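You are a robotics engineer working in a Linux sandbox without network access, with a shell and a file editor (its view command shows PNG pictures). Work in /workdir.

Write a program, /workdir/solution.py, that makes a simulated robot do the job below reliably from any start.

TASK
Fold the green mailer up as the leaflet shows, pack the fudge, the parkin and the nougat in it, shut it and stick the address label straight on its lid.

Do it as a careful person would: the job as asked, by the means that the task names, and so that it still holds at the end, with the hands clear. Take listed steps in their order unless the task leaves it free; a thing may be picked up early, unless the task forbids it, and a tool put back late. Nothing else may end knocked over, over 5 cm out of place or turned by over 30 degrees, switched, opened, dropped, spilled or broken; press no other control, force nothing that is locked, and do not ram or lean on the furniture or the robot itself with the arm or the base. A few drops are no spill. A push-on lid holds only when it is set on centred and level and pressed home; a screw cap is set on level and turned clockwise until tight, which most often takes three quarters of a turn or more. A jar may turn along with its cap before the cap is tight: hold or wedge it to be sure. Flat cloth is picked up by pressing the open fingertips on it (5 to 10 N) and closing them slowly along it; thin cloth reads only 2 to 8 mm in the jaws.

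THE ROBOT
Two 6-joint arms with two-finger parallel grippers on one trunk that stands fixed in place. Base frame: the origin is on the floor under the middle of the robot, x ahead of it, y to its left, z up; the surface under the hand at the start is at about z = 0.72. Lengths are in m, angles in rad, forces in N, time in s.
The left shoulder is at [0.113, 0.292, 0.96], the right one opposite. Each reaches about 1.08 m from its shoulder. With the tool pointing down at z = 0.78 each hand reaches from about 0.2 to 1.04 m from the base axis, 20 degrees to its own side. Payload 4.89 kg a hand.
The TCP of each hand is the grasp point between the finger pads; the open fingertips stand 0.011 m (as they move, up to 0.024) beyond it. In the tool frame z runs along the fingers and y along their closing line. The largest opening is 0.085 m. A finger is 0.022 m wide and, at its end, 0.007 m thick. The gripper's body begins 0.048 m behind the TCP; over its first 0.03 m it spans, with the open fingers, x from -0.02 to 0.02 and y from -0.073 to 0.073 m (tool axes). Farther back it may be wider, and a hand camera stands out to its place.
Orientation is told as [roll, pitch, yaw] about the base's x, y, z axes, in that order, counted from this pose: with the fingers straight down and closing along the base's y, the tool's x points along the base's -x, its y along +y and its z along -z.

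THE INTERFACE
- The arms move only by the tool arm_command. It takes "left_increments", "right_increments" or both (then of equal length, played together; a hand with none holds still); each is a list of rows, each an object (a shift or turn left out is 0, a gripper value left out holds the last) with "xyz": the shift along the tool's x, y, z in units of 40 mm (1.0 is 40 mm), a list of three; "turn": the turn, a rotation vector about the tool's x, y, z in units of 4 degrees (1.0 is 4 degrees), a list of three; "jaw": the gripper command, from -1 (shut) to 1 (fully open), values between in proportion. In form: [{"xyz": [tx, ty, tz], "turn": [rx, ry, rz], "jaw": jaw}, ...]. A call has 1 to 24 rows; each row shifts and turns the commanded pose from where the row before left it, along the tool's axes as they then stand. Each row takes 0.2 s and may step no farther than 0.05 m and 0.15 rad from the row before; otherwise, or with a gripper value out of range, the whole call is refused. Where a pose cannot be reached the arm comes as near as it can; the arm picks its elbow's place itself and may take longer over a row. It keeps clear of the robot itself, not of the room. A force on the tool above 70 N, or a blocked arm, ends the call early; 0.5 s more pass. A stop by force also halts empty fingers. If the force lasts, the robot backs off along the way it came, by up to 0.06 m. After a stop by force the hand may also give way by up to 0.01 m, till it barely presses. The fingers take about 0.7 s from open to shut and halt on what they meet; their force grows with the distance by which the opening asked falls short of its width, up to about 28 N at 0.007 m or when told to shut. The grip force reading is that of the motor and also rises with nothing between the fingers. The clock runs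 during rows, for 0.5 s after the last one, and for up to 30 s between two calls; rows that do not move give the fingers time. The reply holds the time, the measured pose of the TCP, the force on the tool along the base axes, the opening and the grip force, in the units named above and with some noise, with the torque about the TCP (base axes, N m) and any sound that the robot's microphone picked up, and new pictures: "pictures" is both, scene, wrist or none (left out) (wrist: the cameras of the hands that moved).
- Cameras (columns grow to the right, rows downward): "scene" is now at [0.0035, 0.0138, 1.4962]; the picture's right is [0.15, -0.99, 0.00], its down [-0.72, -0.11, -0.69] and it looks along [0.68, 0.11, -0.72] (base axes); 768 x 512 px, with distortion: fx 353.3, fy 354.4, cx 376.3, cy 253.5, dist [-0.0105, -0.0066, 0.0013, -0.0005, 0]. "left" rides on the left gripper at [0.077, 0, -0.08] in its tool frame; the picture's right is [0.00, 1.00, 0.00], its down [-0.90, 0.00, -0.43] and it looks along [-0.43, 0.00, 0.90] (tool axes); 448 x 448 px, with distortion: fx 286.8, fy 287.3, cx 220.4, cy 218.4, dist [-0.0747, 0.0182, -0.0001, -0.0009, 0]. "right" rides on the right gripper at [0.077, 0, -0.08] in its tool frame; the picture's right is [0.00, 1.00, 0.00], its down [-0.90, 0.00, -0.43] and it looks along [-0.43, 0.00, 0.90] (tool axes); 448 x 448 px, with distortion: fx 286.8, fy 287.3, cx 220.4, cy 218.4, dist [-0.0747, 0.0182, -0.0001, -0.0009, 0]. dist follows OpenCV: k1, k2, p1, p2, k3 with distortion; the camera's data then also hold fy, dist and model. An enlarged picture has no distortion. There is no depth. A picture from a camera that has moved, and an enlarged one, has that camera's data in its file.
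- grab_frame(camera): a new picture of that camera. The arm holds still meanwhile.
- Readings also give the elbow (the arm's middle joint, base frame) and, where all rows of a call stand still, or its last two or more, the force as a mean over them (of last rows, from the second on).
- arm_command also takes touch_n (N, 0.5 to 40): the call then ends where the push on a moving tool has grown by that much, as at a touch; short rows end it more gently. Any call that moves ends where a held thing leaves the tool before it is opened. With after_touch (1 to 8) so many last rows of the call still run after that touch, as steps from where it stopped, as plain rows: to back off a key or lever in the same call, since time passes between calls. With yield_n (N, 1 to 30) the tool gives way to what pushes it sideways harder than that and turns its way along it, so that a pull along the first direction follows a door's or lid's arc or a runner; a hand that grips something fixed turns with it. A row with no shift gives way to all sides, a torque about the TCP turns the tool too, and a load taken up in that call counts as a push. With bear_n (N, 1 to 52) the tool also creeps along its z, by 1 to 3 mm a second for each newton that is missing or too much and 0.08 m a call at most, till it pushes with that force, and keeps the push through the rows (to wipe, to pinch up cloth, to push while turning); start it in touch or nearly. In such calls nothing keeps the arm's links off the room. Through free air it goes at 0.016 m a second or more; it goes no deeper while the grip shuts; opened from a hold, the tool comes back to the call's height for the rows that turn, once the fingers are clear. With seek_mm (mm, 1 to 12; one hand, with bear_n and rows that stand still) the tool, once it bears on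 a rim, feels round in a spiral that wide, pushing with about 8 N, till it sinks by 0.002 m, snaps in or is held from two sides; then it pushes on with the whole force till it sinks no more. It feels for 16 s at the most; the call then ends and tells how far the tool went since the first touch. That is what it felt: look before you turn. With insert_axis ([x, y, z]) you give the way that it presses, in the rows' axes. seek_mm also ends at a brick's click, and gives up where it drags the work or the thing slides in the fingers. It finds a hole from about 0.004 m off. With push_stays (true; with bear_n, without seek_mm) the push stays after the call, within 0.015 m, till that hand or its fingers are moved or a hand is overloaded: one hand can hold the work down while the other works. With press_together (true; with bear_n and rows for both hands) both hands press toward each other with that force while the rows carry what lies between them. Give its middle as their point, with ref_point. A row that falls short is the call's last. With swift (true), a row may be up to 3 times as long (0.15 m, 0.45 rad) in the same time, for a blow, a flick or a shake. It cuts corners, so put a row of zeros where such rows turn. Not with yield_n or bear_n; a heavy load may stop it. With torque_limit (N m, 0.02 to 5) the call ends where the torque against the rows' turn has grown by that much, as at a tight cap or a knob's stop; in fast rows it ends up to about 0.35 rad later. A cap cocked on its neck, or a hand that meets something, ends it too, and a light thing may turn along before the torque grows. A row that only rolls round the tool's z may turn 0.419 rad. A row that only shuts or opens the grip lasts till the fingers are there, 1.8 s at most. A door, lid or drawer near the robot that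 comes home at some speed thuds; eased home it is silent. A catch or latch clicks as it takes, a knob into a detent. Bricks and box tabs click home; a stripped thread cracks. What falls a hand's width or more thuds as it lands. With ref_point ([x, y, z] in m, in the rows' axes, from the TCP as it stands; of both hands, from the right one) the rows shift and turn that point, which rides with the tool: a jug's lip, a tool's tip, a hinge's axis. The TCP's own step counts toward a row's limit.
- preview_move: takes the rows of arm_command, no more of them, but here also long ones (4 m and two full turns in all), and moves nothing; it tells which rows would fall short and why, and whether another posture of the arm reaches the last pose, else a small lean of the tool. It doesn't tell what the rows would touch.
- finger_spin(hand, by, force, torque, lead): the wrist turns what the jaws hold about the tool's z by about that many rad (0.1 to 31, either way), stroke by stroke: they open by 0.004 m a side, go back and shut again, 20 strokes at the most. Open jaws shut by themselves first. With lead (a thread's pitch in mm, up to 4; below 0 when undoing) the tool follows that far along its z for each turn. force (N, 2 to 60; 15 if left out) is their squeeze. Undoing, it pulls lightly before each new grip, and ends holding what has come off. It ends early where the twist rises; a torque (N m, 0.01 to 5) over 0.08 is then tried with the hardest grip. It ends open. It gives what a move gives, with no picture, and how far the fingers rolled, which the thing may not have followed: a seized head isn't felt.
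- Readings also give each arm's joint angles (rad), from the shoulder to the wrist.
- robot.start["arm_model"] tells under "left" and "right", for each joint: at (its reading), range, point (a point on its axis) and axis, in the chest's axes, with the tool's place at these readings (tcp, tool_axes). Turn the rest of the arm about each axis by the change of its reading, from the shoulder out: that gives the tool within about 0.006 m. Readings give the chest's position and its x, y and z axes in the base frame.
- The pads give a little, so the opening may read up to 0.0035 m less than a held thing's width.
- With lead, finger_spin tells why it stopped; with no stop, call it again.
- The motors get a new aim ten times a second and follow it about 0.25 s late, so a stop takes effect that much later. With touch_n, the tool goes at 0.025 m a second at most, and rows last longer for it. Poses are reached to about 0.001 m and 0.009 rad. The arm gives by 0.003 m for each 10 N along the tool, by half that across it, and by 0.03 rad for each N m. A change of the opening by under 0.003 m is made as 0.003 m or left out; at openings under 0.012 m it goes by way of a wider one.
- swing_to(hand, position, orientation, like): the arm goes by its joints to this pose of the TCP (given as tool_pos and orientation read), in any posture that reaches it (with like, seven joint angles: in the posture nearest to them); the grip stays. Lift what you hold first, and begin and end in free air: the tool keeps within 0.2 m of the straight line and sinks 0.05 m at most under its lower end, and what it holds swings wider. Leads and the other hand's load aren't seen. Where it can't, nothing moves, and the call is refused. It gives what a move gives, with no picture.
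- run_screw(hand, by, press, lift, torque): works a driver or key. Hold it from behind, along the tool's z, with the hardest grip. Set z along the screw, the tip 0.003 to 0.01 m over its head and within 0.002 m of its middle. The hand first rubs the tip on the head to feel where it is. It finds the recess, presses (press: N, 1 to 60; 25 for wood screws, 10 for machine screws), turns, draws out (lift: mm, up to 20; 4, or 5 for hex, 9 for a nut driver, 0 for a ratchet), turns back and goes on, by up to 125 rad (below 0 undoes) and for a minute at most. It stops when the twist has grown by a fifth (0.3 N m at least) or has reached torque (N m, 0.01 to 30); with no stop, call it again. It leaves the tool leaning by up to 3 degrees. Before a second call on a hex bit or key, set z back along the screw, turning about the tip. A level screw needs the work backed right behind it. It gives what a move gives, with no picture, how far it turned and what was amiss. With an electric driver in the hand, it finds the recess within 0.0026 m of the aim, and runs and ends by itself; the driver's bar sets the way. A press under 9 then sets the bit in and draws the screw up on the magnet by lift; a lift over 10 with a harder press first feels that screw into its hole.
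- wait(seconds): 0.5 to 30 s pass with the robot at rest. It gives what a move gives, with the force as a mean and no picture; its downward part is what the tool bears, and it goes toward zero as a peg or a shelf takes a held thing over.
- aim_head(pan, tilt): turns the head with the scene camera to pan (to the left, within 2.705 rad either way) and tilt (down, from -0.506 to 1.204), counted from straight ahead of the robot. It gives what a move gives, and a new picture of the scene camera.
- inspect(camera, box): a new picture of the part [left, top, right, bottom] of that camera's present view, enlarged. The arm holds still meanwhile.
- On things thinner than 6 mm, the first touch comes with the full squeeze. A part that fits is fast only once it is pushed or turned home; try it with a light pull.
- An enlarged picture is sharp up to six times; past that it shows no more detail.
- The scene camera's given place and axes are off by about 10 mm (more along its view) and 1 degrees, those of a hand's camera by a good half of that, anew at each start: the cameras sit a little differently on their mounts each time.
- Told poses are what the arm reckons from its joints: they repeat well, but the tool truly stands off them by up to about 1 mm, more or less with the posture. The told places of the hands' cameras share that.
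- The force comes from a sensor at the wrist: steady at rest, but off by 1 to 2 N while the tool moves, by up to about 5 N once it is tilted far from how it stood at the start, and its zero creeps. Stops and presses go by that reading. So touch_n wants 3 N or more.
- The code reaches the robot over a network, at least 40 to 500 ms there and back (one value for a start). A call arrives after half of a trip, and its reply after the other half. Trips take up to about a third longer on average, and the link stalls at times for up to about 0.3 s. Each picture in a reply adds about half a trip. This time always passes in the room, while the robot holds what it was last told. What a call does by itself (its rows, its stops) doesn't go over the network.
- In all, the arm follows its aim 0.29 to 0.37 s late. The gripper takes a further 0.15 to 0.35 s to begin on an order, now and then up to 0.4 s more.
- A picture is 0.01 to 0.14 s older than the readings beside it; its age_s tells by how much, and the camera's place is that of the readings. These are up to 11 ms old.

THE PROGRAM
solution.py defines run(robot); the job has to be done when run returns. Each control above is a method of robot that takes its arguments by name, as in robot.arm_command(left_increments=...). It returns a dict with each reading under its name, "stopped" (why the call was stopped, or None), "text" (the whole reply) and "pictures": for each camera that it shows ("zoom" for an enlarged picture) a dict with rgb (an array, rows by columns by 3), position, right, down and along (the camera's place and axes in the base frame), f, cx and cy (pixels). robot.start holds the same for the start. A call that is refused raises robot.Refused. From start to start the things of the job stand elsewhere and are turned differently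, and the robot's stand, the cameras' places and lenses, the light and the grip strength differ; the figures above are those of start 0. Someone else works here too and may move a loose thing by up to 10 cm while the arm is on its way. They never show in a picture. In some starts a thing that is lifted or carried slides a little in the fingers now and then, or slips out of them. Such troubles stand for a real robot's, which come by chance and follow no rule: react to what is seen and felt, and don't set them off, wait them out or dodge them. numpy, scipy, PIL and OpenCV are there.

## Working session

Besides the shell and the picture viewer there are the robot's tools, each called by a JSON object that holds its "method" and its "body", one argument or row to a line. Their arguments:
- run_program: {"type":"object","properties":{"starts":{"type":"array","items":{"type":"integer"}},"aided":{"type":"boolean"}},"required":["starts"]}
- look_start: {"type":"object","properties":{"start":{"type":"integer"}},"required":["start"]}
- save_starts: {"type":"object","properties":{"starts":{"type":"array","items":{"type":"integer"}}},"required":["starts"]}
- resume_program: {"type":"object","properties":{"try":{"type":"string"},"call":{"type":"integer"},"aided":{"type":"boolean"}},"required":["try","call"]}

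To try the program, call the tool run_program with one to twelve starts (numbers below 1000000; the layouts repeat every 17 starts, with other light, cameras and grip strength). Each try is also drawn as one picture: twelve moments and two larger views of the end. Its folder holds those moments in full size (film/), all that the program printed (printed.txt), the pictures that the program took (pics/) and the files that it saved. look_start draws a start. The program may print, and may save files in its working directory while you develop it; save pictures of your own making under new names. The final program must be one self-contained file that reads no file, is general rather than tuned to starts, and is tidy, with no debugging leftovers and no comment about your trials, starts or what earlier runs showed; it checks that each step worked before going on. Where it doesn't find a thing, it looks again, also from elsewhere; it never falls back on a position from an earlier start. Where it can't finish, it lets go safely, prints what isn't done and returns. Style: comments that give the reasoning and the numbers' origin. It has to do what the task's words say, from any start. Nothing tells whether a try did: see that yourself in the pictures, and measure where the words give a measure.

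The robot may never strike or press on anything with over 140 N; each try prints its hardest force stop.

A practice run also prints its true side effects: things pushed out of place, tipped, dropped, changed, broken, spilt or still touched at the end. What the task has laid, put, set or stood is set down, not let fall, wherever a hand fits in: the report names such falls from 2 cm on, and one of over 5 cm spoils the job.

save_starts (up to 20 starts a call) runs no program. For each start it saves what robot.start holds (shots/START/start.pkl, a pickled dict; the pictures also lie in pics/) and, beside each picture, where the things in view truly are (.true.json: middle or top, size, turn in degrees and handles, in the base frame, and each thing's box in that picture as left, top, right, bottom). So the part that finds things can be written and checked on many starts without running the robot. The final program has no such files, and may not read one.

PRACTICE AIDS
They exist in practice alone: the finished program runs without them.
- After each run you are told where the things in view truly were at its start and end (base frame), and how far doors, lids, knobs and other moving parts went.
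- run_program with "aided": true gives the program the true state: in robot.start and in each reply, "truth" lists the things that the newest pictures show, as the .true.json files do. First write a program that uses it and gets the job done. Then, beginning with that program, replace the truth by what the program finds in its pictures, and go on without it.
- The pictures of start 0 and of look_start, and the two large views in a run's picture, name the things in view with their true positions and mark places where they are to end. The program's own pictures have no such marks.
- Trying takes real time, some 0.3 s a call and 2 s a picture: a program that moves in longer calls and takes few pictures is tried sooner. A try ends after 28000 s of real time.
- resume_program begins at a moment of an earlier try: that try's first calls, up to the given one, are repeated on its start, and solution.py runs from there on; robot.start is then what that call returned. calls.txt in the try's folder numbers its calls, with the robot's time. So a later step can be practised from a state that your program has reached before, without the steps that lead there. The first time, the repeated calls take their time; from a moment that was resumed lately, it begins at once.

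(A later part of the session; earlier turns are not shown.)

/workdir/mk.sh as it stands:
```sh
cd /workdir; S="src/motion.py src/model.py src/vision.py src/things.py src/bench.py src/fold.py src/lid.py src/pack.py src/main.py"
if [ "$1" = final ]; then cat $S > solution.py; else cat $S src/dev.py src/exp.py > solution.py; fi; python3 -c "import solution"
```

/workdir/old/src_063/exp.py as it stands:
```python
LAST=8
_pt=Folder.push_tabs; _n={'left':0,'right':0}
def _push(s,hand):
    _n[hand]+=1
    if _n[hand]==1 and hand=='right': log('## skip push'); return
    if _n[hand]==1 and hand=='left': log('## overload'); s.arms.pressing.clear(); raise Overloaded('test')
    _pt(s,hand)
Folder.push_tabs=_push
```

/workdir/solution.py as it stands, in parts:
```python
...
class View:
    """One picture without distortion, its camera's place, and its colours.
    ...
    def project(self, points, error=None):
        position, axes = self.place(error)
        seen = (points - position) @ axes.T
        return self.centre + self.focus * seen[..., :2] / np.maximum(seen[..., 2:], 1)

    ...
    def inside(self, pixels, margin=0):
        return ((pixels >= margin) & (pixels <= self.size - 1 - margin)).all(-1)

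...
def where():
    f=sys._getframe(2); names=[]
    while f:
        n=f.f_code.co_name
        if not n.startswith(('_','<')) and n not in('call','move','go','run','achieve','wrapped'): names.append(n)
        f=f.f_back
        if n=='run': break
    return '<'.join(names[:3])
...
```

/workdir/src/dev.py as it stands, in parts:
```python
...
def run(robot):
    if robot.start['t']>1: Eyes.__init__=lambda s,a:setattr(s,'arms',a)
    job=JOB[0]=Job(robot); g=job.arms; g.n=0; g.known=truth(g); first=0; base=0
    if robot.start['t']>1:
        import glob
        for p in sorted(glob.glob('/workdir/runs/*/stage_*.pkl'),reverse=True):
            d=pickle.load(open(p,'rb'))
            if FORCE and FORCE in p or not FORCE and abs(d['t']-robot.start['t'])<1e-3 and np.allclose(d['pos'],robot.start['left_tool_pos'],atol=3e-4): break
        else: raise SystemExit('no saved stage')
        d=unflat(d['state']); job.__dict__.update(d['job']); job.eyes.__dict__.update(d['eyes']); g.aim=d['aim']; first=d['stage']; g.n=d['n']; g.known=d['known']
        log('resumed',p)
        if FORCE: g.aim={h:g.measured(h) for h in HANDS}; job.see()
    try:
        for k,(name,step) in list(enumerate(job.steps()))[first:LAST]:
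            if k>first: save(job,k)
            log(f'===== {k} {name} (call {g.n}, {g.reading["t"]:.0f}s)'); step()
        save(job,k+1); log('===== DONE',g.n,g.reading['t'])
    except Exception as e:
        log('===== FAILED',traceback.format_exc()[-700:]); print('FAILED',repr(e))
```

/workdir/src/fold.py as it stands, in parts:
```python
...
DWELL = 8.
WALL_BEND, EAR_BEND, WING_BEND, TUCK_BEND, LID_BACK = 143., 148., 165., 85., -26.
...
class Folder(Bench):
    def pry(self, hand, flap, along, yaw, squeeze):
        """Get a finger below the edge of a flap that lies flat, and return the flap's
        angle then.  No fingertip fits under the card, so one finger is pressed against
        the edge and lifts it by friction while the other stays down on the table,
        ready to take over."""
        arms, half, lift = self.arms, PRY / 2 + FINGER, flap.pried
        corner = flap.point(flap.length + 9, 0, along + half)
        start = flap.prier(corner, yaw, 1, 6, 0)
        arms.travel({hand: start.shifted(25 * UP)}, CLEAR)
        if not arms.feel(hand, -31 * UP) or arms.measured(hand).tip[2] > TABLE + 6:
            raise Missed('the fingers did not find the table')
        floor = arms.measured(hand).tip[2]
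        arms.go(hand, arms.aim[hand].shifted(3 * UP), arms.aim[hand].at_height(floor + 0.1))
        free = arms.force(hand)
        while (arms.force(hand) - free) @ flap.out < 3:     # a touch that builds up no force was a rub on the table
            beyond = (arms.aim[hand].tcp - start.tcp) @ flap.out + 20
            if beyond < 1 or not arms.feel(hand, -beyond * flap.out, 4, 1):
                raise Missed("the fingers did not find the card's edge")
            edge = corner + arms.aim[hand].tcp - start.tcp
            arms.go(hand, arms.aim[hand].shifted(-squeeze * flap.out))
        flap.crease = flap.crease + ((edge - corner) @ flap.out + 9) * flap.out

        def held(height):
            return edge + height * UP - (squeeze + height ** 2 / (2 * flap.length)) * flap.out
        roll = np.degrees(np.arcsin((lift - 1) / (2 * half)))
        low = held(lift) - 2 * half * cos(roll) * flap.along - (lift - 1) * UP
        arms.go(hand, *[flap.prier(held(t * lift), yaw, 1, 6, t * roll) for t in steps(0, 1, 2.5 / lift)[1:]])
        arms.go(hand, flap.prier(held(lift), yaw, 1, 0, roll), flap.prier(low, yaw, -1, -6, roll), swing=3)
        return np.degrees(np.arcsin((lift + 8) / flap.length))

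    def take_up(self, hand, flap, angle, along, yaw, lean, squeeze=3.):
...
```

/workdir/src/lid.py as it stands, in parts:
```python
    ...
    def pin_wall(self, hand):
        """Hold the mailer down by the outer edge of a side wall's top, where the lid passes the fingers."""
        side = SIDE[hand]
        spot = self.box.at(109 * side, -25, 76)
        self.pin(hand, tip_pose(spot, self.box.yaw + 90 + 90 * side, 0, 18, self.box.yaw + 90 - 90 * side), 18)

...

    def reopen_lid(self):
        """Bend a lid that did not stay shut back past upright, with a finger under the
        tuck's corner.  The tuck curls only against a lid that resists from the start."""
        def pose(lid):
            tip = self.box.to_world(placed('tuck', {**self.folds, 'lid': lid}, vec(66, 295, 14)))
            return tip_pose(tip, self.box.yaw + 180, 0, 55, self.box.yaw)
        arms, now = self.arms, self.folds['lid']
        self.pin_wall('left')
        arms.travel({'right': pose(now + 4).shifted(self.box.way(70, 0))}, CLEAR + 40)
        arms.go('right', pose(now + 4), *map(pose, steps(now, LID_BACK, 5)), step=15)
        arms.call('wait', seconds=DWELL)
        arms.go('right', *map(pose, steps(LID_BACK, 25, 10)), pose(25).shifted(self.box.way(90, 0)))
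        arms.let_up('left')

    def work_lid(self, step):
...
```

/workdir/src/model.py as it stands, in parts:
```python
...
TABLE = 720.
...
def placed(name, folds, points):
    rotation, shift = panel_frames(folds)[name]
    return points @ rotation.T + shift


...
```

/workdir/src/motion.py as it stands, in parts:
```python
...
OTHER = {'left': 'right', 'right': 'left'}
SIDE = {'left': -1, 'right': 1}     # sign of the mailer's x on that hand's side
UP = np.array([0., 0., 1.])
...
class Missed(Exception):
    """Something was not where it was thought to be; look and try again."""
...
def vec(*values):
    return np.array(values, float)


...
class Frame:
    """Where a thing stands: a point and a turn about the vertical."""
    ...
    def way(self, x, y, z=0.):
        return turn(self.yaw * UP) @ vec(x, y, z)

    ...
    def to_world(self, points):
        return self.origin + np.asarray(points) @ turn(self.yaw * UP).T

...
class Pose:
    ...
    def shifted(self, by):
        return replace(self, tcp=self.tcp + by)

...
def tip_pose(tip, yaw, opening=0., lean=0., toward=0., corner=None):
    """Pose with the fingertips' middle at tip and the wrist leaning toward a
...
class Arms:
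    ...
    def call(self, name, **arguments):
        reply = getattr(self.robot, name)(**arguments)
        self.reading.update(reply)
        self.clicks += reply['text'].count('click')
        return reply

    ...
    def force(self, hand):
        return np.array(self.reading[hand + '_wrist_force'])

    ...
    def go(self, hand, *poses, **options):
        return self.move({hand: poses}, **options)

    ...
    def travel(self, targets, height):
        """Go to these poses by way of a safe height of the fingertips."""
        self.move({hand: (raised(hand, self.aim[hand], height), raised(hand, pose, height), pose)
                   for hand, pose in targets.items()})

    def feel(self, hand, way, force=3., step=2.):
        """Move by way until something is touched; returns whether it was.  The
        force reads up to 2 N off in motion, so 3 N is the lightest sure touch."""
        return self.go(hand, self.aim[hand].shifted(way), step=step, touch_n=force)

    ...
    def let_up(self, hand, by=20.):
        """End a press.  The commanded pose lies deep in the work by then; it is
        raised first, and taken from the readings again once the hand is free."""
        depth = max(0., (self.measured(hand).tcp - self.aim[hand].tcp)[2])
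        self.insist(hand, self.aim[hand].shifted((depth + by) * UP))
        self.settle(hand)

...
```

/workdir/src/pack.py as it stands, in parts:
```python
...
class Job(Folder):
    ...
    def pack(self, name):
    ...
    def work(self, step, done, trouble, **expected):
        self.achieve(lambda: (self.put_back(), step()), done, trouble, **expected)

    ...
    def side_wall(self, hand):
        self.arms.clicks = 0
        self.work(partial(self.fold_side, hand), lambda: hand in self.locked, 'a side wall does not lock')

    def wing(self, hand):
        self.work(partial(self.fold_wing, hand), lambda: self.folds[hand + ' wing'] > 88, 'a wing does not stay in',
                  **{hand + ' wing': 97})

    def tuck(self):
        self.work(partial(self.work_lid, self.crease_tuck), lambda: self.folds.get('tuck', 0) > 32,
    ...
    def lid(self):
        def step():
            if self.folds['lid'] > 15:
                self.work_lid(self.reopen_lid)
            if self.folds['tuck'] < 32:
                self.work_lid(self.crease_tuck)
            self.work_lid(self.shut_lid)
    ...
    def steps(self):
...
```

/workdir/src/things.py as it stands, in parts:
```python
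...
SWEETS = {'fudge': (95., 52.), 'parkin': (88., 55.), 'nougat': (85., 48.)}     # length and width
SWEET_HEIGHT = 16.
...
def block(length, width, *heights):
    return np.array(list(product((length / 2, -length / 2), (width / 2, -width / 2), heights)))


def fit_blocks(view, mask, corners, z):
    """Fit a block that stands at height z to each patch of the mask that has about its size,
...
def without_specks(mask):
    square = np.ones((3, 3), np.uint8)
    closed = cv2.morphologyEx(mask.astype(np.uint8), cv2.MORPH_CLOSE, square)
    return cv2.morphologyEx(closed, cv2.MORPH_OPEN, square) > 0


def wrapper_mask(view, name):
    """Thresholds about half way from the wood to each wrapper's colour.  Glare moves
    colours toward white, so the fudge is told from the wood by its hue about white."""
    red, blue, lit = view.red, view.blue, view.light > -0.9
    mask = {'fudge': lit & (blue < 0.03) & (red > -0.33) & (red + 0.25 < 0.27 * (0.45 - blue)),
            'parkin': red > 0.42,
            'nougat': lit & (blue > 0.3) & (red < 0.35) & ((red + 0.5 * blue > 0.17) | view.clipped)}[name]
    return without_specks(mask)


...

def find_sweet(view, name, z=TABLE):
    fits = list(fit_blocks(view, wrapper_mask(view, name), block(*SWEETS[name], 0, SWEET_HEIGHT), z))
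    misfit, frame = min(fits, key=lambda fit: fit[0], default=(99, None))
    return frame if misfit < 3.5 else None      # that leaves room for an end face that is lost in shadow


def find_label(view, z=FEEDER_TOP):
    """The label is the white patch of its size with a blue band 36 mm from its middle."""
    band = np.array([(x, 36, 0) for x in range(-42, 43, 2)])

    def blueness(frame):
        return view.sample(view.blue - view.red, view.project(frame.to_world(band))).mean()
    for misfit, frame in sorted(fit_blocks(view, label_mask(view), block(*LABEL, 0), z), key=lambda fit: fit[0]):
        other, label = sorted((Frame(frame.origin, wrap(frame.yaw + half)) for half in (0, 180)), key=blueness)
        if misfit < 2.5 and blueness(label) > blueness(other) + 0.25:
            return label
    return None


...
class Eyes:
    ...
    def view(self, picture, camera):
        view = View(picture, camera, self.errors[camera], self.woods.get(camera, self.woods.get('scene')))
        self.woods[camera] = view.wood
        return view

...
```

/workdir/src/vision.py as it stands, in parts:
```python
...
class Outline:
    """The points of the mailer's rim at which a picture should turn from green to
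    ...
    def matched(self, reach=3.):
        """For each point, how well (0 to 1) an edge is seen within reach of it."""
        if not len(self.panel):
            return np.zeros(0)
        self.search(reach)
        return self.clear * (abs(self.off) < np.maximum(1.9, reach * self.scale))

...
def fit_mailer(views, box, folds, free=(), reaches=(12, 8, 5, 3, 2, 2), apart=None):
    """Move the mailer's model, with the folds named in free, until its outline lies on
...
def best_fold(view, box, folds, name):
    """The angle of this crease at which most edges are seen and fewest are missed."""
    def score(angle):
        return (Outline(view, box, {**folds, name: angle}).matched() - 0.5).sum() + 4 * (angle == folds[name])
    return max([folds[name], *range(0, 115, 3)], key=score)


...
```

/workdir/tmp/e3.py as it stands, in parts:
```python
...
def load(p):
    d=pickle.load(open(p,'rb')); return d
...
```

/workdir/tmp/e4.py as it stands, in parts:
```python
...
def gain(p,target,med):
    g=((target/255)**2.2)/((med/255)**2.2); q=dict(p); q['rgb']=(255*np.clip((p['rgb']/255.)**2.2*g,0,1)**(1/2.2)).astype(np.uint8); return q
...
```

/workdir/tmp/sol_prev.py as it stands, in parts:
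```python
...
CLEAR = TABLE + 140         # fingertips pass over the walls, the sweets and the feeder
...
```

```bash
cd /workdir && grep 'see:' runs/078_start215/log.txt | sed -n 1,8p | cut -c1-260; grep 'see:' runs/055_start28/log.txt | sed -n 1,5p | cut -c1-220; echo; for f in runs/07[68]_*/log.txt; do awk '/===== 3/{s=1} /===== 6/{s=0} s&&/see:/' $f | grep -o "'f': -*[0-9]*, 'b': -*[0-9]*" | tr -d "\n':,fb" ; echo " $(awk '/===== 5/{s=1} s&&/fw=/{print;exit}' $f | grep -o 'bw=[0-9]* fw=[0-9]*')"; done; sed -n '/^def fit_mailer/,/^def search_mailer/p' src/vision.py
```

```text
** [52] see: (np.float32(0.88), (('[473.9  54.  720. ] -150.8', 'true-found [ 0.1 -1.   2. ] -0.2 tilt 0'), {'f': 113}, ''))
** [69] see: (np.float32(0.84), (('[479.7   1.1 720. ] -89.8', 'true-found [ 0.3 -1.1  2. ] -0.2 tilt 0'), {'f': 108}, ''))
** [116] see: (np.float32(0.87), (('[478.6   1.  720. ] -90.4', 'true-found [ 0.4 -1.   2. ] 0.4 tilt 0'), {'f': 102, 'b': 78, 'l': 3}, ''))
** [135] see: (np.float32(0.89), (('[483.9  -3.2 720. ] -93.5', 'true-found [ 0.1 -0.8  1. ] 0.5 tilt 0'), {'f': 98, 'b': 73, 'l': 2, 'lfe': 83, 'lbe': 76}, ''))
** [149] see: (np.float32(0.96), (('[496.9  24.3 720. ] -94.6', 'true-found [ 0.1 -1.3  1. ] -0.4 tilt 0'), {'f': 83, 'b': 72, 'l': 1, 'lfe': 83, 'lbe': 76, 'rfe': 0, 'rbe': -2}, ''))
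** [157] see: (np.float32(0.97), (('[479.8   0.4 720. ] -90.0', 'true-found [ 0.2 -1.4  1. ] 0.0 tilt 0'), {'f': 84, 'b': 72, 'l': 1, 'lfe': 83, 'lbe': 76, 'rfe': 0, 'rbe': -2}, ''))
** [175] see: (np.float32(0.98), (('[480.3   0.  720. ] -90.1', 'true-found [-0.3 -1.   1. ] 0.1 tilt 0'), {'f': 79, 'b': 70, 'l': 1, 'lfe': 83, 'lbe': 76, 'rfe': 85, 'rbe': 87}, ''))
** [239] see: (np.float32(0.84), (('[484.2   2.6 720. ] -90.1', 'true-found [-1.2 -0.6  1. ] 0.1 tilt 0'), {'f': 90, 'b': 90, 'l': 1, 'lfe': 83, 'lbe': 76, 'rfe': 90, 'rbe': 90, 'ro': 90, 'rt': 82, 'ri': 98}, ''))
** [44] see: (np.float32(0.88), (('[473.8  53.4 720. ] -150.5', 'true-found [ 0.2 -0.4  2. ] -0.5 tilt 0'), {'f': 113}, ''))
** [61] see: (np.float32(0.86), (('[478.8   1.1 720. ] -89.7', 'true-found [ 0.2 -0.1  2. ] -0.3 tilt 0'), {'f': 108}, ''))
** [105] see: (np.float32(0.87), (('[478.    0.5 720. ] -90.1', 'true-found [1.  0.5 1. ] 0.1 tilt 0'), {'f': 102, 'b': 78, 'l': 3}, ''))
** [124] see: (np.float32(0.99), (('[488.3 -26.4 720. ] -92.3', 'true-found [0.7 0.4 1. ] 0.3 tilt 0'), {'f': 84, 'b': 75, 'l': 2, 'lfe': 54, 'lbe': 0}, ''))
** [142] see: (np.float32(0.99), (('[489.1 -26.4 720. ] -92.2', 'true-found [-0.1  0.4  1. ] 0.2 tilt 0'), {'f': 78, 'b': 71, 'l': 2, 'lfe': 86, 'lbe': 86}, ''))

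 83  79 78  72 75  71 bw=72 fw=78
 83  79 78  72 77  70 bw=73 fw=78
 83  78 78  71 76  69 bw=72 fw=78
 83  79 78  72 76  71 bw=73 fw=78
 83  79 77  72 76  71 bw=73 fw=78
 83  79 79  71 78  69 bw=72 fw=78
 84  79 79  72 77  70 bw=73 fw=79
 83  79 79  72 77  70 bw=72 fw=79
 83  78 78  71 78  69 bw=72 fw=78
 82  79 76  73 75  71 bw=73 fw=77
 83  79 78  74 75  72 bw=74 fw=78
 83  79 77  71 75  69 bw=72 fw=78
 84  79 78  72 77  71 bw=73 fw=78
 102  78 98  73 83  72 84  72 79  70 bw=74 fw=78
 83  79 77  72 76  69 bw=72 fw=77
 83  79 78  71 77  70 bw=72 fw=78
 83  78 78  71 77  70 bw=72 fw=78
 83  79 76  72 76  70 bw=72 fw=77
 82  79 77  73 75  70 bw=73 fw=78
 83  79 78  71 77  69 bw=72 fw=78
def fit_mailer(views, box, folds, free=(), reaches=(12, 8, 5, 3, 2, 2), apart=None):
    """Move the mailer's model, with the folds named in free, until its outline lies on
    the edges in the views; they are sought within each of the reaches (mm) in turn.
    With apart, where each view alone puts the mailer, the cameras' errors are fitted too."""
    cameras = sorted({view.camera for view in views}) if apart else []
    errors = {view.camera: view.error for view in views}
    first = vec(*box.origin[:2], box.yaw, *[folds.get(name, 0) for name in free], *np.zeros(6 * len(cameras)))
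    # What is not seen stays near where it was thought to be; the cameras' figures are the robot's.
    spread = np.concatenate([(20, 20, 5), np.full(len(free), 3.)] + [(10, 10, 10, 1, 1, 1)] * len(cameras))

    def state(values):
        found = dict(zip(cameras, values[3 + len(free):].reshape(-1, 6)))
        return on_table(values), {**folds, **dict(zip(free, values[3:]))}, {**errors, **found}

    def misfit(values):
        box, folds, errors = state(values)
        return np.concatenate([outline.misfit(box, folds, errors[outline.view.camera]) for outline in outlines])

    values = first
    for reach in reaches:
        box, folds, _ = state(values)
        outlines = [Outline(view, own, folds) for view, own in zip(views, apart or [box] * len(views))]
        outlines = [outline.search(reach) for outline in outlines if len(outline.panel)]
        if not outlines:
            break
        clear = np.concatenate([outline.clear for outline in outlines])
        scale = np.concatenate([outline.scale for outline in outlines])
        tolerance = np.maximum(0.6, (30 if apart else reach / 3) * scale)
        now = misfit(values)
        slopes = np.array([misfit(values + 0.05 * row) - now for row in np.eye(len(values))]).T / 0.05
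        step = np.zeros(len(values))
        for _ in range(4):      # Gauss-Newton with Cauchy weights
            weighted = slopes.T * clear / (1 + ((now + slopes @ step) / tolerance) ** 2)
            step = -np.linalg.solve(weighted @ slopes + np.diag(spread ** -2.),
                                    weighted @ now + (values - first) / spread ** 2)
        values, apart = values + step, None
        for view in views:
            view.error = state(values)[2][view.camera]
    return state(values)[:2]


def silhouette(view, box, folds):
    """The pixels that the mailer covers, at a quarter of the picture's size."""
    canvas = np.zeros(view.green[::4, ::4].shape, np.uint8)
    for name, (rotation, shift) in panel_frames(folds).items():
        pixels = view.project(box.to_world(PANELS[name][1] @ rotation.T + shift))
        cv2.fillPoly(canvas, [np.int32(4 * np.clip(pixels, -4e3, 4e3))], 1, shift=4)
    return canvas > 0


def pixels_of(mask):
    return np.argwhere(mask)[:, ::-1].astype(float)


def largest_patches(mask, least):
    """The pixels of each patch of the mask that has more than so many, the largest first."""
    _, labels, stats, _ = cv2.connectedComponentsWithStats(mask.astype(np.uint8))
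    areas = stats[1:, cv2.CC_STAT_AREA]
    return [pixels_of(labels == number + 1) for number in np.argsort(-areas) if areas[number] > least]


def best_fold(view, box, folds, name):
    """The angle of this crease at which most edges are seen and fewest are missed."""
    def score(angle):
        return (Outline(view, box, {**folds, name: angle}).matched() - 0.5).sum() + 4 * (angle == folds[name])
    return max([folds[name], *range(0, 115, 3)], key=score)


def coverage(view):
    """A function that tells how much green, less how much table, a state of the mailer covers."""
    gain = np.where(view.green > 0.5, 1, view.screened - 1)[::4, ::4]
    return lambda box, folds: gain[silhouette(view, box, folds)].sum()


def cover_mailer(view, folds, guesses):
    """Of the places near these guesses, that where the mailer covers the green best."""
    covered = coverage(view)

    def cost(values):
        return -covered(on_table(values), folds)
    simplex = np.vstack([np.zeros(3), np.diag((25, 25, 6))])
    fits = [optimize.minimize(cost, first, method='Nelder-Mead',
                              options={'initial_simplex': first + simplex, 'xatol': 0.7, 'fatol': 99})
            for first in sorted((vec(*box.origin[:2], box.yaw) for box in guesses), key=cost)[:3]]
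    return on_table(min(fits, key=lambda fit: fit.fun).x)


def search_mailer(view, folds, yaws=range(-180, 180, 10)):
```

```bash
cd /workdir && cp -r src old/src_078 && python3 - <<'EOF'
import re
def sub(path,a,b):
    s=open(path).read(); assert s.count(a)==1,(path,a,s.count(a)); open(path,'w').write(s.replace(a,b))
# --- pry
sub('src/fold.py','''        while (arms.force(hand) - free) @ flap.out < 3:     # a touch that builds up no force was a rub on the table
            beyond = (arms.aim[hand].tcp - start.tcp) @ flap.out + 20
            if beyond < 1 or not arms.feel(hand, -beyond * flap.out, 4, 1):
                raise Missed("the fingers did not find the card's edge")
            edge = corner + arms.aim[hand].tcp - start.tcp
            arms.go(hand, arms.aim[hand].shifted(-squeeze * flap.out))
''','''        while True:
            beyond = (arms.aim[hand].tcp - start.tcp) @ flap.out + 20
            if beyond < 1 or not arms.feel(hand, -beyond * flap.out, 4, 1):
                raise Missed("the fingers did not find the card's edge")
            edge = corner + arms.aim[hand].tcp - start.tcp
            arms.go(hand, arms.aim[hand].shifted(-squeeze * flap.out))
            # The edge answers with over 2 N for each mm.  A rub on the table also stops
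            # the hand, but gives little more than half of the force that bears on it.
            if (arms.force(hand) - free) @ (flap.out - UP / 2) > 4.2:
                break
            arms.go(hand, arms.aim[hand].shifted(1.5 * flap.out))
''')
sub('src/fold.py','''for t in steps(0, 1, 2.5 / lift)[1:]])
''','''for t in steps(0, 1, 2.5 / lift)[1:]])
        if (arms.force(hand) - free) @ flap.out < 2.5:
            raise Missed("the card's edge slipped from the finger")
''')
# --- best_fold
sub('src/vision.py','''    """The angle of this crease at which most edges are seen and fewest are missed."""
''','''    """The angle of this crease at which most edges are seen and fewest are missed.  Front
    and back wall never rest past upright, but seen edge on they look the same there."""
''')
sub('src/vision.py','''*range(0, 115, 3)], key=score)''','''*range(0, 91 if name in ('front', 'back') else 115, 3)], key=score)''')
# --- lid
sub('src/lid.py' if 'def reopen_lid' in open('src/lid.py').read() else 'src/fold.py','''    def reopen_lid(self):
        """Bend a lid that did not stay shut back past upright, with a finger under the
        tuck's corner.  The tuck curls only against a lid that resists from the start."""
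        def pose(lid):
            tip = self.box.to_world(placed('tuck', {**self.folds, 'lid': lid}, vec(66, 295, 14)))
            return tip_pose(tip, self.box.yaw + 180, 0, 55, self.box.yaw)
        arms, now = self.arms, self.folds['lid']
        self.pin_wall('left')
        arms.travel({'right': pose(now + 4).shifted(self.box.way(70, 0))}, CLEAR + 40)
        arms.go('right', pose(now + 4), *map(pose, steps(now, LID_BACK, 5)), step=15)
        arms.call('wait', seconds=DWELL)
        arms.go('right', *map(pose, steps(LID_BACK, 25, 10)), pose(25).shifted(self.box.way(90, 0)))
        arms.let_up('left')
''','''    def reopen_lid(self, hand='right'):
        """Bend a lid that leans forward back past upright, with a finger under the tuck's corner."""
        def pose(lid):
            tip = self.box.to_world(placed('tuck', {**self.folds, 'lid': lid}, vec(66 * side, 295, 14)))
            return tip_pose(tip, self.box.yaw + 90 + 90 * side, 0, 55, self.box.yaw + 90 - 90 * side)
        arms, side, now = self.arms, SIDE[hand], self.folds['lid']
        self.pin_wall(OTHER[hand])
        arms.travel({hand: pose(now + 4).shifted(self.box.way(70 * side, 0))}, CLEAR + 40)
        arms.go(hand, pose(now + 4), *map(pose, steps(now, LID_BACK, 5)), step=15)
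        arms.call('wait', seconds=DWELL)
        arms.go(hand, *map(pose, steps(LID_BACK, 25, 10)), pose(25).shifted(self.box.way(90 * side, 0)))
        arms.let_up(OTHER[hand])
''')
sub('src/pack.py','''            if self.folds['lid'] > 15:
''','''            if self.folds['lid'] > 15:      # the tuck curls only against a lid that resists from the start
''')
sub('src/pack.py','''lambda: hand in self.locked, 'a side wall does not lock')
''','''lambda: hand in self.locked, 'a side wall does not lock')
        # The hands work 12 mm before the open lid, 170 mm above its crease.  If raising the
        # back wall has bent that crease, it can be bent back now that the wall is held.
        if self.folds['lid'] > 4:
            self.work(partial(self.reopen_lid, OTHER[hand]), lambda: self.folds['lid'] < 4,
                      'the lid leans forward', lid=0)
''')
# --- sweets
sub('src/things.py','''def wrapper_mask(view, name):
    """Thresholds about half way from the wood to each wrapper's colour.  Glare moves
    colours toward white, so the fudge is told from the wood by its hue about white."""
    red, blue, lit = view.red, view.blue, view.light > -0.9
    mask = {'fudge': lit & (blue < 0.03) & (red > -0.33) & (red + 0.25 < 0.27 * (0.45 - blue)),
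            'parkin': red > 0.42,
            'nougat': lit & (blue > 0.3) & (red < 0.35) & ((red + 0.5 * blue > 0.17) | view.clipped)}[name]
    return without_specks(mask)
''','''def wrapper_mask(view, name, slack=0):
    """Thresholds about half way from the wood to each wrapper's colour; each unit of slack
    moves them a fifth nearer to the wood.  Glare moves colours toward white, so the fudge
    is told from the wood by its hue about white."""
    red, blue, lit = view.red, view.blue, view.light > -0.9
    pink = red + 0.5 * blue > 0.17 - 0.04 * slack
    mask = {'fudge': lit & (blue < 0.03) & (red > -0.33) & (red + 0.27 * blue < -0.13 + 0.04 * slack),
            'parkin': red > 0.42 - 0.08 * slack,
            'nougat': lit & (blue > 0.3) & (red < 0.35) & (pink | view.clipped)}[name]
    return without_specks(mask)
''')
sub('src/things.py','''    fits = list(fit_blocks(view, wrapper_mask(view, name), block(*SWEETS[name], 0, SWEET_HEIGHT), z))
    misfit, frame = min(fits, key=lambda fit: fit[0], default=(99, None))
''','''    """Glare pales a wrapper and shadow dulls it, so other thresholds are tried until its shape fits well."""
    misfit, frame = np.inf, None
    for slack in (0, 1, -1, 2, 3):
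        fits = fit_blocks(view, wrapper_mask(view, name, slack), block(*SWEETS[name], 0, SWEET_HEIGHT), z)
        misfit, frame = min((misfit, frame), *fits, (np.inf, None), key=lambda fit: fit[0])
        if misfit < 1.2:
            break
''')
EOF
sh mk.sh; cat tmp/e13.py
```

```text
import sys; sys.path.insert(0,'tmp')
from e4 import *
def collect(d):
    items=[]; log=open(d+'/log.txt').read()
    med={c:np.median(pickle.load(open(sorted(glob.glob(d+f'/snaps/*_{c}.pkl'))[0],'rb'))['pic']['rgb'][...,1]) for c in('left','scene')}
    seen=set()
    for n,name,cam in re.findall(r"\*\* \[(\d+)\] find_sweet: \('(\w+)', '(\w+)'",log):
        p=glob.glob(d+f'/snaps/{int(n):03d}_*')[0]; s=pickle.load(open(p,'rb')); t=s['truth'].get(name)
        if not t or t['tilt']>3: continue
        c=1000*np.array(t['centre']); key=(name,cam,*np.round(c/5))
        if key in seen and '220' not in d: continue
        seen.add(key)
        v=View(s['pic'],cam,s['errors'][cam],s['wood'])
        if not v.inside(v.project(c),25): continue
        items.append(dict(p=p,name=name,cam=cam,c=c,z=c[2]-8,med=med[cam]))
    return items
def mask(view,name,k):
    red, blue, lit = view.red, view.blue, view.light > -0.9
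    m={'fudge': lit & (blue < 0.03) & (red > -0.33) & (red + 0.27*blue < -0.13+0.04*k),
       'parkin': red > 0.42-0.08*k,
       'nougat': lit & (blue > 0.3) & (red < 0.35) & ((red + 0.5 * blue > 0.17-0.04*k) | view.clipped)}[name]
    return without_specks(m)
K=(-1,0,1,2)
def one(s):
    d=pickle.load(open(s['p'],'rb')); out=[]
    for t in (0,80,190):
        v=View(gain(d['pic'],t or s['med'],s['med']),s['cam'],d['errors'][s['cam']],d['wood']); row=[]
        for k in K:
            m,f=min(fit_blocks(v,mask(v,s['name'],k),block(*SWEETS[s['name']],0,16),s['z']),key=lambda f:f[0],default=(99,None))
            row.append((m,np.linalg.norm((f.origin-s['c'])[:2]) if f else 99))
        out.append(row)
    return out
if __name__=='__main__':
    P=Pool(2); items=sum(P.map(collect,sorted(glob.glob('runs/07[68]_*')+glob.glob('runs/066_*'))),[])
    M=np.array(P.map(one,items)); pickle.dump((items,M),open('tmp/fam.pkl','wb')); print(len(items))
```

```bash
cd /workdir && sed -i 's/misfit, frame = min((misfit, frame), \*fits, (np.inf, None), key=lambda fit: fit\[0\])/misfit, frame = min([(misfit, frame), *fits], key=lambda fit: fit[0])/' src/things.py && sh mk.sh && cat > tmp/e17.py <<'EOF'
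import sys; sys.path.insert(0,'tmp')
from e4 import *
import solution as S
raw=S.find_sweet.__closure__ and [c.cell_contents for c in S.find_sweet.__closure__ if callable(c.cell_contents) and getattr(c.cell_contents,'__name__','')=='find_sweet'][0]
def one(s):
    d=pickle.load(open(s['p'],'rb')); out=[]; false=[]
    for t in (0,80,190):
        v=View(gain(d['pic'],t or s['med'],s['med']),s['cam'],d['errors'][s['cam']],d['wood'])
        f=raw(v,s['name'],s['z']); out.append(np.linalg.norm((f.origin-s['c'])[:2]) if f else 99)
        if t!=80:
          for n in SWEETS:
            tr=d['truth'].get(n)
            if n!=s['name'] and tr and not v.inside(v.project(1000*np.array(tr['centre'])),-60):
                g=raw(v,n,720.)
                false.append((n,t,g is not None and g.origin.round().tolist()))
    return out,false
if __name__=='__main__':
    items,_=pickle.load(open('tmp/fam.pkl','rb')); R=Pool(2).map(one,items)
    E=np.array([r[0] for r in R]); print(len(items))
    for cam in('scene','left'):
        for n in SWEETS:
            e=E[[s['cam']==cam and s['name']==n for s in items]]
            print(cam,n,len(e),'miss',(e==99).sum(0),'>5mm',((e>5)&(e<99)).sum(0),'max',np.where(e<99,e,0).max(0).round(1),'med',np.median(e,0).round(1))
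    print('missed as is:',[s['p'][5:40] for s,e in zip(items,E) if e[0]==99])
    F=[(s['p'][5:40],f) for s,r in zip(items,R) for f in r[1]]
    print('absent tests',len(F),'false',[f for f in F if f[1][2]][:10])
EOF
time python3 tmp/e17.py 2>&1 | cut -c1-900
```

```text
497
scene fudge 66 miss [1 1 4] >5mm [2 2 2] max [9.9 9.8 9.7] med [1.3 1.3 1.3]
scene parkin 49 miss [0 0 0] >5mm [1 1 1] max [6.9 6.9 6.9] med [1.2 1.2 1.2]
scene nougat 53 miss [1 1 1] >5mm [6 6 6] max [11.3 11.4 11.5] med [1.5 1.4 1.5]
left fudge 122 miss [2 3 6] >5mm [7 3 5] max [7.6 7.1 6.2] med [1.7 1.7 1.5]
left parkin 102 miss [0 0 0] >5mm [0 0 0] max [2.9 3.  2.9] med [1. 1. 1.]
left nougat 105 miss [0 0 0] >5mm [0 0 0] max [4.1 3.9 4.5] med [1.3 1.3 1.4]
missed as is: ['066_start37/snaps/022_zoom-find_swe', '076_start1032/snaps/022_zoom-find_s', '078_start220/snaps/269_grab-look_do', '078_start220/snaps/275_grab-look_do']
absent tests 878 false [('066_start40/snaps/257_grab-pick-pac', ('fudge', 0, [695.0, 361.0, 720.0])), ('066_start42/snaps/297_grab-slid-pac', ('fudge', 0, [594.0, 198.0, 720.0])), ('066_start43/snaps/256_grab-slid-pac', ('nougat', 190, [524.0, 223.0, 720.0])), ('066_start43/snaps/277_grab-slid-pac', ('nougat', 190, [524.0, 222.0, 720.0])), ('076_start1025/snaps/359_grab-slid-p', ('fudge', 0, [622.0, 210.0, 720.0])), ('076_start1055/snaps/242_grab-pick-p', ('nougat', 190, [1131.0, 362.0, 720.0])), ('076_start39/snaps/361_grab-slid-put', ('parkin', 190, [548.0, 200.0, 720.0])), ('076_start4/snaps/351_zoom-find_swee', ('fudge', 190, [474.0, 307.0, 720.0])), ('076_start46/snaps/313_grab-slid-put', ('parkin', 0, [491.0, 208.0, 720.0])), ('078_start214/snaps/022_zoom-find_sw', ('nougat', 190, [1171.0, 127.0, 720.0]))]
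real	1m40.941s
user	3m9.887s
sys	0m1.547s
```

```bash
cd /workdir && cat > tmp/e18.py <<'EOF'
import sys; sys.path.insert(0,'tmp')
from e4 import *
def one(s):
    d=pickle.load(open(s['p'],'rb')); false=[]
    for t in (0,190):
        v=View(gain(d['pic'],t or s['med'],s['med']),s['cam'],d['errors'][s['cam']],d['wood'])
        for n in SWEETS:
            tr=d['truth'].get(n)
            if n!=s['name'] and tr and not v.inside(v.project(1000*np.array(tr['centre'])),-60):
                row=[min([f[0] for f in fit_blocks(v,wrapper_mask(v,n,k),block(*SWEETS[n],0,16),720.)],default=99) for k in(-1,0,1,2,3)]
                if min(row)<3.5: false.append((s['p'][5:45],n,t,np.round(row,1).tolist()))
    return false
if __name__=='__main__':
    items,_=pickle.load(open('tmp/fam.pkl','rb'))
    for r in sum(Pool(2).map(one,items),[]): print(*r)
EOF
python3 tmp/e18.py | head -40
```

```text
066_start40/snaps/257_grab-pick-pack_lef fudge 0 [99.0, 99.0, 99.0, 36.2, 2.9]
066_start42/snaps/297_grab-slid-pack_lef fudge 0 [99.0, 99.0, 99.0, 14.5, 3.4]
066_start43/snaps/256_grab-slid-pack_lef nougat 190 [6.2, 6.2, 6.2, 6.2, 3.4]
066_start43/snaps/277_grab-slid-pack_lef nougat 190 [6.1, 6.1, 6.1, 6.1, 3.3]
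076_start1025/snaps/359_grab-slid-put_in fudge 0 [99.0, 99.0, 13.4, 4.8, 2.9]
076_start1055/snaps/242_grab-pick-put_in nougat 190 [3.4, 3.4, 3.4, 3.4, 3.4]
076_start39/snaps/361_grab-slid-put_in_l parkin 190 [12.0, 11.6, 9.3, 2.5, 4.4]
076_start4/snaps/351_zoom-find_sweet-put fudge 190 [99.0, 99.0, 23.7, 5.9, 3.3]
076_start46/snaps/313_grab-slid-put_in_l parkin 0 [99.0, 12.8, 12.0, 9.8, 3.5]
078_start214/snaps/022_zoom-find_sweet-m nougat 190 [3.5, 3.5, 3.5, 3.5, 3.5]
078_start214/snaps/350_grab-slid-put_in_ fudge 0 [99.0, 99.0, 99.0, 6.1, 2.4]
078_start214/snaps/350_grab-slid-put_in_ fudge 190 [99.0, 99.0, 99.0, 4.2, 2.7]
078_start216/snaps/321_grab-slid-put_in_ fudge 0 [99.0, 99.0, 99.0, 4.8, 2.3]
078_start216/snaps/321_grab-slid-put_in_ parkin 0 [14.5, 13.2, 12.2, 9.6, 3.2]
078_start231/snaps/022_zoom-find_sweet-m nougat 190 [2.8, 2.8, 2.8, 2.8, 2.8]
```

```bash
cd /workdir && python3 - <<'EOF'
s=open('src/things.py').read()
a=s.index('def find_sweet('); b=s.index('def find_label(')
s=s[:a]+'''def find_sweet(view, name, z=TABLE):
    """Glare pales a wrapper and shadow dulls it.  So its patch is also grown and shrunk by
    other thresholds, until it has the shape of the sweet."""
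    core, misfit, frame = wrapper_mask(view, name), np.inf, None
    for slack in (0, 1, -1, 2, 3):
        mask = wrapper_mask(view, name, slack)
        fits = fit_blocks(view, ndimage.binary_propagation(core & mask, mask=mask),
                          block(*SWEETS[name], 0, SWEET_HEIGHT), z)
        misfit, frame = min([(misfit, frame), *fits], key=lambda fit: fit[0])
        if misfit < 1.2:
            break
    return frame if misfit < 3.5 else None      # that leaves room for an end face that is lost in shadow


'''+s[b:]
open('src/things.py','w').write(s)
EOF
sh mk.sh; python3 tmp/e17.py 2>&1 | cut -c1-900
cat > tmp/e19.py <<'EOF'
import sys; sys.path.insert(0,'tmp')
from e4 import *
for p in glob.glob('runs/078_start215/snaps/052*')+glob.glob('runs/055_start28/snaps/044*'):
    d=pickle.load(open(p,'rb')); v=View(d['pic'],'scene',d['errors']['scene'],d['wood']); box=Frame(*d['box'])
    box,folds=fit_mailer([v],box,{'front':82},{'front'}); print(folds,[ (a,round(float((Outline(v,box,{'front':a}).matched()-0.5).sum()))) for a in range(72,116,3)])
    folds['front']=best_fold(v,box,folds,'front'); print(fit_mailer([v],box,folds,{'front'})[1])
EOF
python3 tmp/e19.py
```

```text
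497
scene fudge 66 miss [1 1 4] >5mm [2 2 2] max [9.9 9.8 9.7] med [1.3 1.3 1.3]
scene parkin 49 miss [0 0 0] >5mm [1 1 1] max [6.9 6.9 6.9] med [1.2 1.2 1.2]
scene nougat 53 miss [1 1 1] >5mm [6 6 6] max [11.3 11.4 11.5] med [1.5 1.4 1.5]
left fudge 122 miss [2 3 6] >5mm [7 3 5] max [7.6 7.1 6.2] med [1.7 1.7 1.5]
left parkin 102 miss [0 0 0] >5mm [0 0 0] max [2.9 3.  2.9] med [1. 1. 1.]
left nougat 105 miss [0 0 0] >5mm [0 0 0] max [4.1 3.9 4.5] med [1.3 1.3 1.4]
missed as is: ['066_start37/snaps/022_zoom-find_swe', '076_start1032/snaps/022_zoom-find_s', '078_start220/snaps/269_grab-look_do', '078_start220/snaps/275_grab-look_do']
absent tests 878 false [('076_start1055/snaps/242_grab-pick-p', ('nougat', 190, [1131.0, 362.0, 720.0])), ('076_start39/snaps/361_grab-slid-put', ('parkin', 190, [548.0, 200.0, 720.0])), ('078_start214/snaps/022_zoom-find_sw', ('nougat', 190, [1171.0, 127.0, 720.0])), ('078_start215/snaps/339_grab-slid-pu', ('parkin', 190, [547.0, 199.0, 720.0])), ('078_start231/snaps/022_zoom-find_sw', ('nougat', 190, [1173.0, 131.0, 720.0]))]
{'front': np.float64(82.0)} [(72, 90), (75, 92), (78, 118), (81, 145), (84, 120), (87, 124), (90, 123), (93, 124), (96, 142), (99, 147), (102, 147), (105, 147), (108, 147), (111, 148), (114, 150)]
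{'front': np.float64(82.0)}
{'front': np.float64(82.0)} [(72, 90), (75, 96), (78, 119), (81, 146), (84, 120), (87, 129), (90, 126), (93, 135), (96, 144), (99, 150), (102, 149), (105, 148), (108, 149), (111, 150), (114, 151)]
{'front': np.float64(81.0)}
```

```bash
cd /workdir && sed -i "s/if FORCE: g.aim={h:g.measured(h) for h in HANDS}; job.see()/if FORCE: g.aim={h:g.measured(h) for h in HANDS}; job.see(**({'lid':0} if 'lid' in job.folds else {}))/" src/dev.py && printf "LAST=99\nFORCE='078_start214/stage_04'\n" > src/exp.py && sh mk.sh && ls runs/078_start220 | grep stage
```

```text
stage_01_call20.pkl
stage_02_call55.pkl
stage_03_call91.pkl
stage_04_call116.pkl
stage_05_call135.pkl
stage_06_call154.pkl
stage_07_call208.pkl
stage_08_call251.pkl
```

{"method": "resume_program", "body": {
  "try": "077_start214",
  "call": 182,
  "aided": true
}}

```text
start 214: the program ran to its end; ended at 1156 s after 351 calls; force stops 0; side effects: none; picture: runs/083_start214/film.png
truly, at the start (base frame, m): green mailer middle [0.725, -0.116, 0.721], turned -1.0 degrees; fudge middle [0.934, 0.023, 0.728], turned 6.0 degrees; green mailer inside top [0.725, -0.112, 0.723], turned -1.0 degrees; parkin middle [0.958, 0.163, 0.728], turned -121.0 degrees; nougat middle [0.903, 0.399, 0.728], turned -135.0 degrees; address label middle [0.729, -0.435, 0.795], turned -129.0 degrees; green mailer tuck flap middle [0.732, 0.179, 0.721], turned to -0.0 degrees (shut 90.0, open 0.0); label feeder middle [0.758, -0.458, 0.757], turned -129.0 degrees; green mailer left lid wing middle [0.61, 0.087, 0.721], turned to 0.0 degrees (shut 90.0, open 0.0); green mailer lid middle [0.73, 0.084, 0.721], turned to -0.0 degrees (shut 90.0, open 0.0); green mailer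 front wall middle [0.722, -0.216, 0.721], turned to 0.0 degrees (shut 90.0, open 0.0); green mailer left front ear middle [0.594, -0.212, 0.721], turned to -0.0 degrees (shut 90.0, open 0.0); green mailer right front ear middle [0.851, -0.218, 0.721], turned to -0.0 degrees (shut 90.0, open 0.0); green mailer left back ear middle [0.599, -0.014, 0.721], turned to 0.0 degrees (shut 90.0, open 0.0); green mailer back wall middle [0.727, -0.015, 0.721], turned to -0.0 degrees (shut 90.0, open 0.0); green mailer right lid wing middle [0.849, 0.081, 0.721], turned to 0.0 degrees (shut 90.0, open 0.0)
truly, at the end (base frame, m): green mailer middle [0.491, 0.006, 0.721], turned -95.0 degrees; address label middle [0.489, -0.012, 0.794], turned -95.0 degrees
truly, parts that move: green mailer tuck flap turns from 90 (shut) to 0 (open) degrees: -0 at the start, -1.6 to 110.2 on the way, 88.1 at the end; green mailer left lid wing turns from 90 (shut) to 0 (open) degrees: 0 at the start, -0.1 to 165.1 on the way, 98 at the end; green mailer lid turns from 90 (shut) to 0 (open) degrees: -0 at the start, -17.2 to 91.5 on the way, 91.5 at the end; green mailer front wall turns from 90 (shut) to 0 (open) degrees: 0 at the start, 0 to 92.1 on the way, 89.4 at the end; green mailer left front ear turns from 90 (shut) to 0 (open) degrees: -0 at the start, -0.9 to 146.2 on the way, 89.6 at the end; green mailer right front ear turns from 90 (shut) to 0 (open) degrees: -0 at the start, -0.9 to 145.8 on the way, 89.6 at the end; green mailer left back ear turns from 90 (shut) to 0 (open) degrees: 0 at the start, -9.4 to 145.7 on the way, 89.6 at the end; green mailer back wall turns from 90 (shut) to 0 (open) degrees: -0 at the start, -0 to 140.5 on the way, 90.6 at the end
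```

```bash
cd /workdir && grep -n '=====\|!!\|see:\|reopen_lid\|pry:' runs/083_start214/log.txt | grep -v 'pin\|travel' | sed 's/np.float32//; s/true-found//' | cut -c1-200 | sed -n 1,32p; printf "LAST=99\n" > src/exp.py && sh mk.sh
```

```text
2:** [165] see: ((0.99), (('[478.3  -2.5 720. ] -91.4', ' [-0.3  0.5  1. ] 0.4 tilt 0'), {'f': 84, 'b': 82, 'l': 15}, ''))
3:===== 4 the left ears (call 165, 391s)
19:** [183] see: ((0.98), (('[479.8  -1.5 720. ] -91.0', ' [-0.8  0.5  1. ] 0.0 tilt 0'), {'f': 78, 'b': 75, 'l': 13, 'lfe': 87, 'lbe': 87}, ''))
20:===== 5 the right ears (call 184, 453s)
36:** [202] see: ((0.99), (('[479.8  -1.5 720. ] -91.1', ' [0.2 0.5 1. ] 0.1 tilt 0'), {'f': 77, 'b': 72, 'l': 13, 'lfe': 87, 'lbe': 87, 'rfe': 87, 'rbe': 87}, ''))
37:===== 6 the right side (call 203, 516s)
52:** [217] pry: 11.383113482435038
90:** [253] see: ((0.69), (('[488.2   4.8 720. ] -95.5', ' [0.8 1.2 1. ] 0.5 tilt 0'), {'f': 90, 'b': 90, 'l': 13, 'lfe': 87, 'lbe': 87, 'rfe': 90, 'rbe': 90, 'ro': 90, 'rt': 82, 'ri': 98}, ''))
99:[262 640s] reopen_lid<work<side_wall |l [-66.2 122.7 220.8] e=[-0.2 0.1 -1.1] F=[ 0.8 1.1 -0.2] o=0.0 bw=84 fw=88 l=-17 rbe=90 rfe=90 riw=98 row=90 rwt=82 tf=-2 box=[-1. 1. 2.],0.5,0
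100:[264 652s] reopen_lid<work<side_wall |l [-156.1 -12.8 211.2] e=[-0.1 0.8 -1. ] F=[0.3 2.3 0.1] o=0.0 bw=88 fw=88 l=-2 rbe=90 rfe=90 riw=98 row=90 rwt=82 box=[-1. 2. 2.],0.5,0
101:[265 653s] insist<let_up<reopen_lid |r [109.7 -25. 92.6] e=[ 0.3 0.1 -0.6] F=[-0.5 1.4 0. ] o=0.0 bw=88 fw=88 l=-2 rbe=90 rfe=90 riw=98 row=90 rwt=82 box=[-1. 2. 1.],0.5,0
103:** [267] see: ((0.98), (('[489.2   5.  720. ] -95.5', ' [0.8 1.  1. ] 0.5 tilt 0'), {'f': 90, 'b': 90, 'l': -6, 'lfe': 87, 'lbe': 87, 'rfe': 90, 'rbe': 90, 'ro': 90, 'rt': 82, 'ri': 98}, ''))
104:===== 7 the left side (call 268, 660s)
119:** [282] pry: 11.383113482435038
150:** [311] see: ((0.85), (('[490.    5.3 720. ] -95.4', ' [-0.   0.7  1. ] 0.4 tilt 0'), {'f': 90, 'b': 90, 'l': -6, 'lfe': 90, 'lbe': 90, 'rfe': 90, 'rbe': 90, 'ro': 90, 'rt': 82, 'ri': 98, 'lo': 9
151:===== 8 packing the fudge (call 312, 752s)
175:===== 9 packing the parkin (call 332, 783s)
200:===== 10 packing the nougat (call 353, 818s)
225:===== 11 the left wing (call 374, 854s)
238:** [388] see: ((0.87), (('[489.9   5.4 720. ] -95.3', ' [0.1 0.6 1. ] 0.3 tilt 0'), {'f': 90, 'b': 90, 'l': -6, 'lfe': 90, 'lbe': 90, 'rfe': 90, 'rbe': 90, 'ro': 90, 'rt': 82, 'ri': 98, 'lo': 90, 
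239:===== 12 the right wing (call 389, 893s)
252:** [403] see: ((0.86), (('[490.4   5.2 720. ] -95.3', ' [-0.4  0.8  1. ] 0.3 tilt 0'), {'f': 90, 'b': 90, 'l': -6, 'lfe': 90, 'lbe': 90, 'rfe': 90, 'rbe': 90, 'ro': 90, 'rt': 82, 'ri': 98, 'lo': 9
253:===== 13 the tuck (call 404, 934s)
273:** [425] see: ((0.9), (('[491.1   5.1 720. ] -95.2', ' [-0.1  0.9  1. ] 0.2 tilt 0'), {'f': 90, 'b': 90, 'l': -6, 'lfe': 90, 'lbe': 90, 'rfe': 90, 'rbe': 90, 'ro': 90, 'rt': 82, 'ri': 98, 'lo': 90
274:===== 14 shutting the lid (call 426, 985s)
306:** [459] see: ((0.95), (('[491.3   5.3 720. ] -95.2', ' [-0.3  0.7  1. ] 0.2 tilt 0'), {'f': 90, 'b': 90, 'l': 90, 'lfe': 90, 'lbe': 90, 'rfe': 90, 'rbe': 90, 'ro': 90, 'rt': 82, 'ri': 98, 'lo': 9
307:===== 15 the label (call 460, 1060s)
361:** [514] see: ((0.95), (('[491.3   5.3 720. ] -95.2', ' [-0.3  0.7  1. ] 0.2 tilt 0'), {'f': 90, 'b': 90, 'l': 90, 'lfe': 90, 'lbe': 90, 'rfe': 90, 'rbe': 90, 'ro': 90, 'rt': 82, 'ri': 98, 'lo': 9
363:===== DONE 515 1155.4
```

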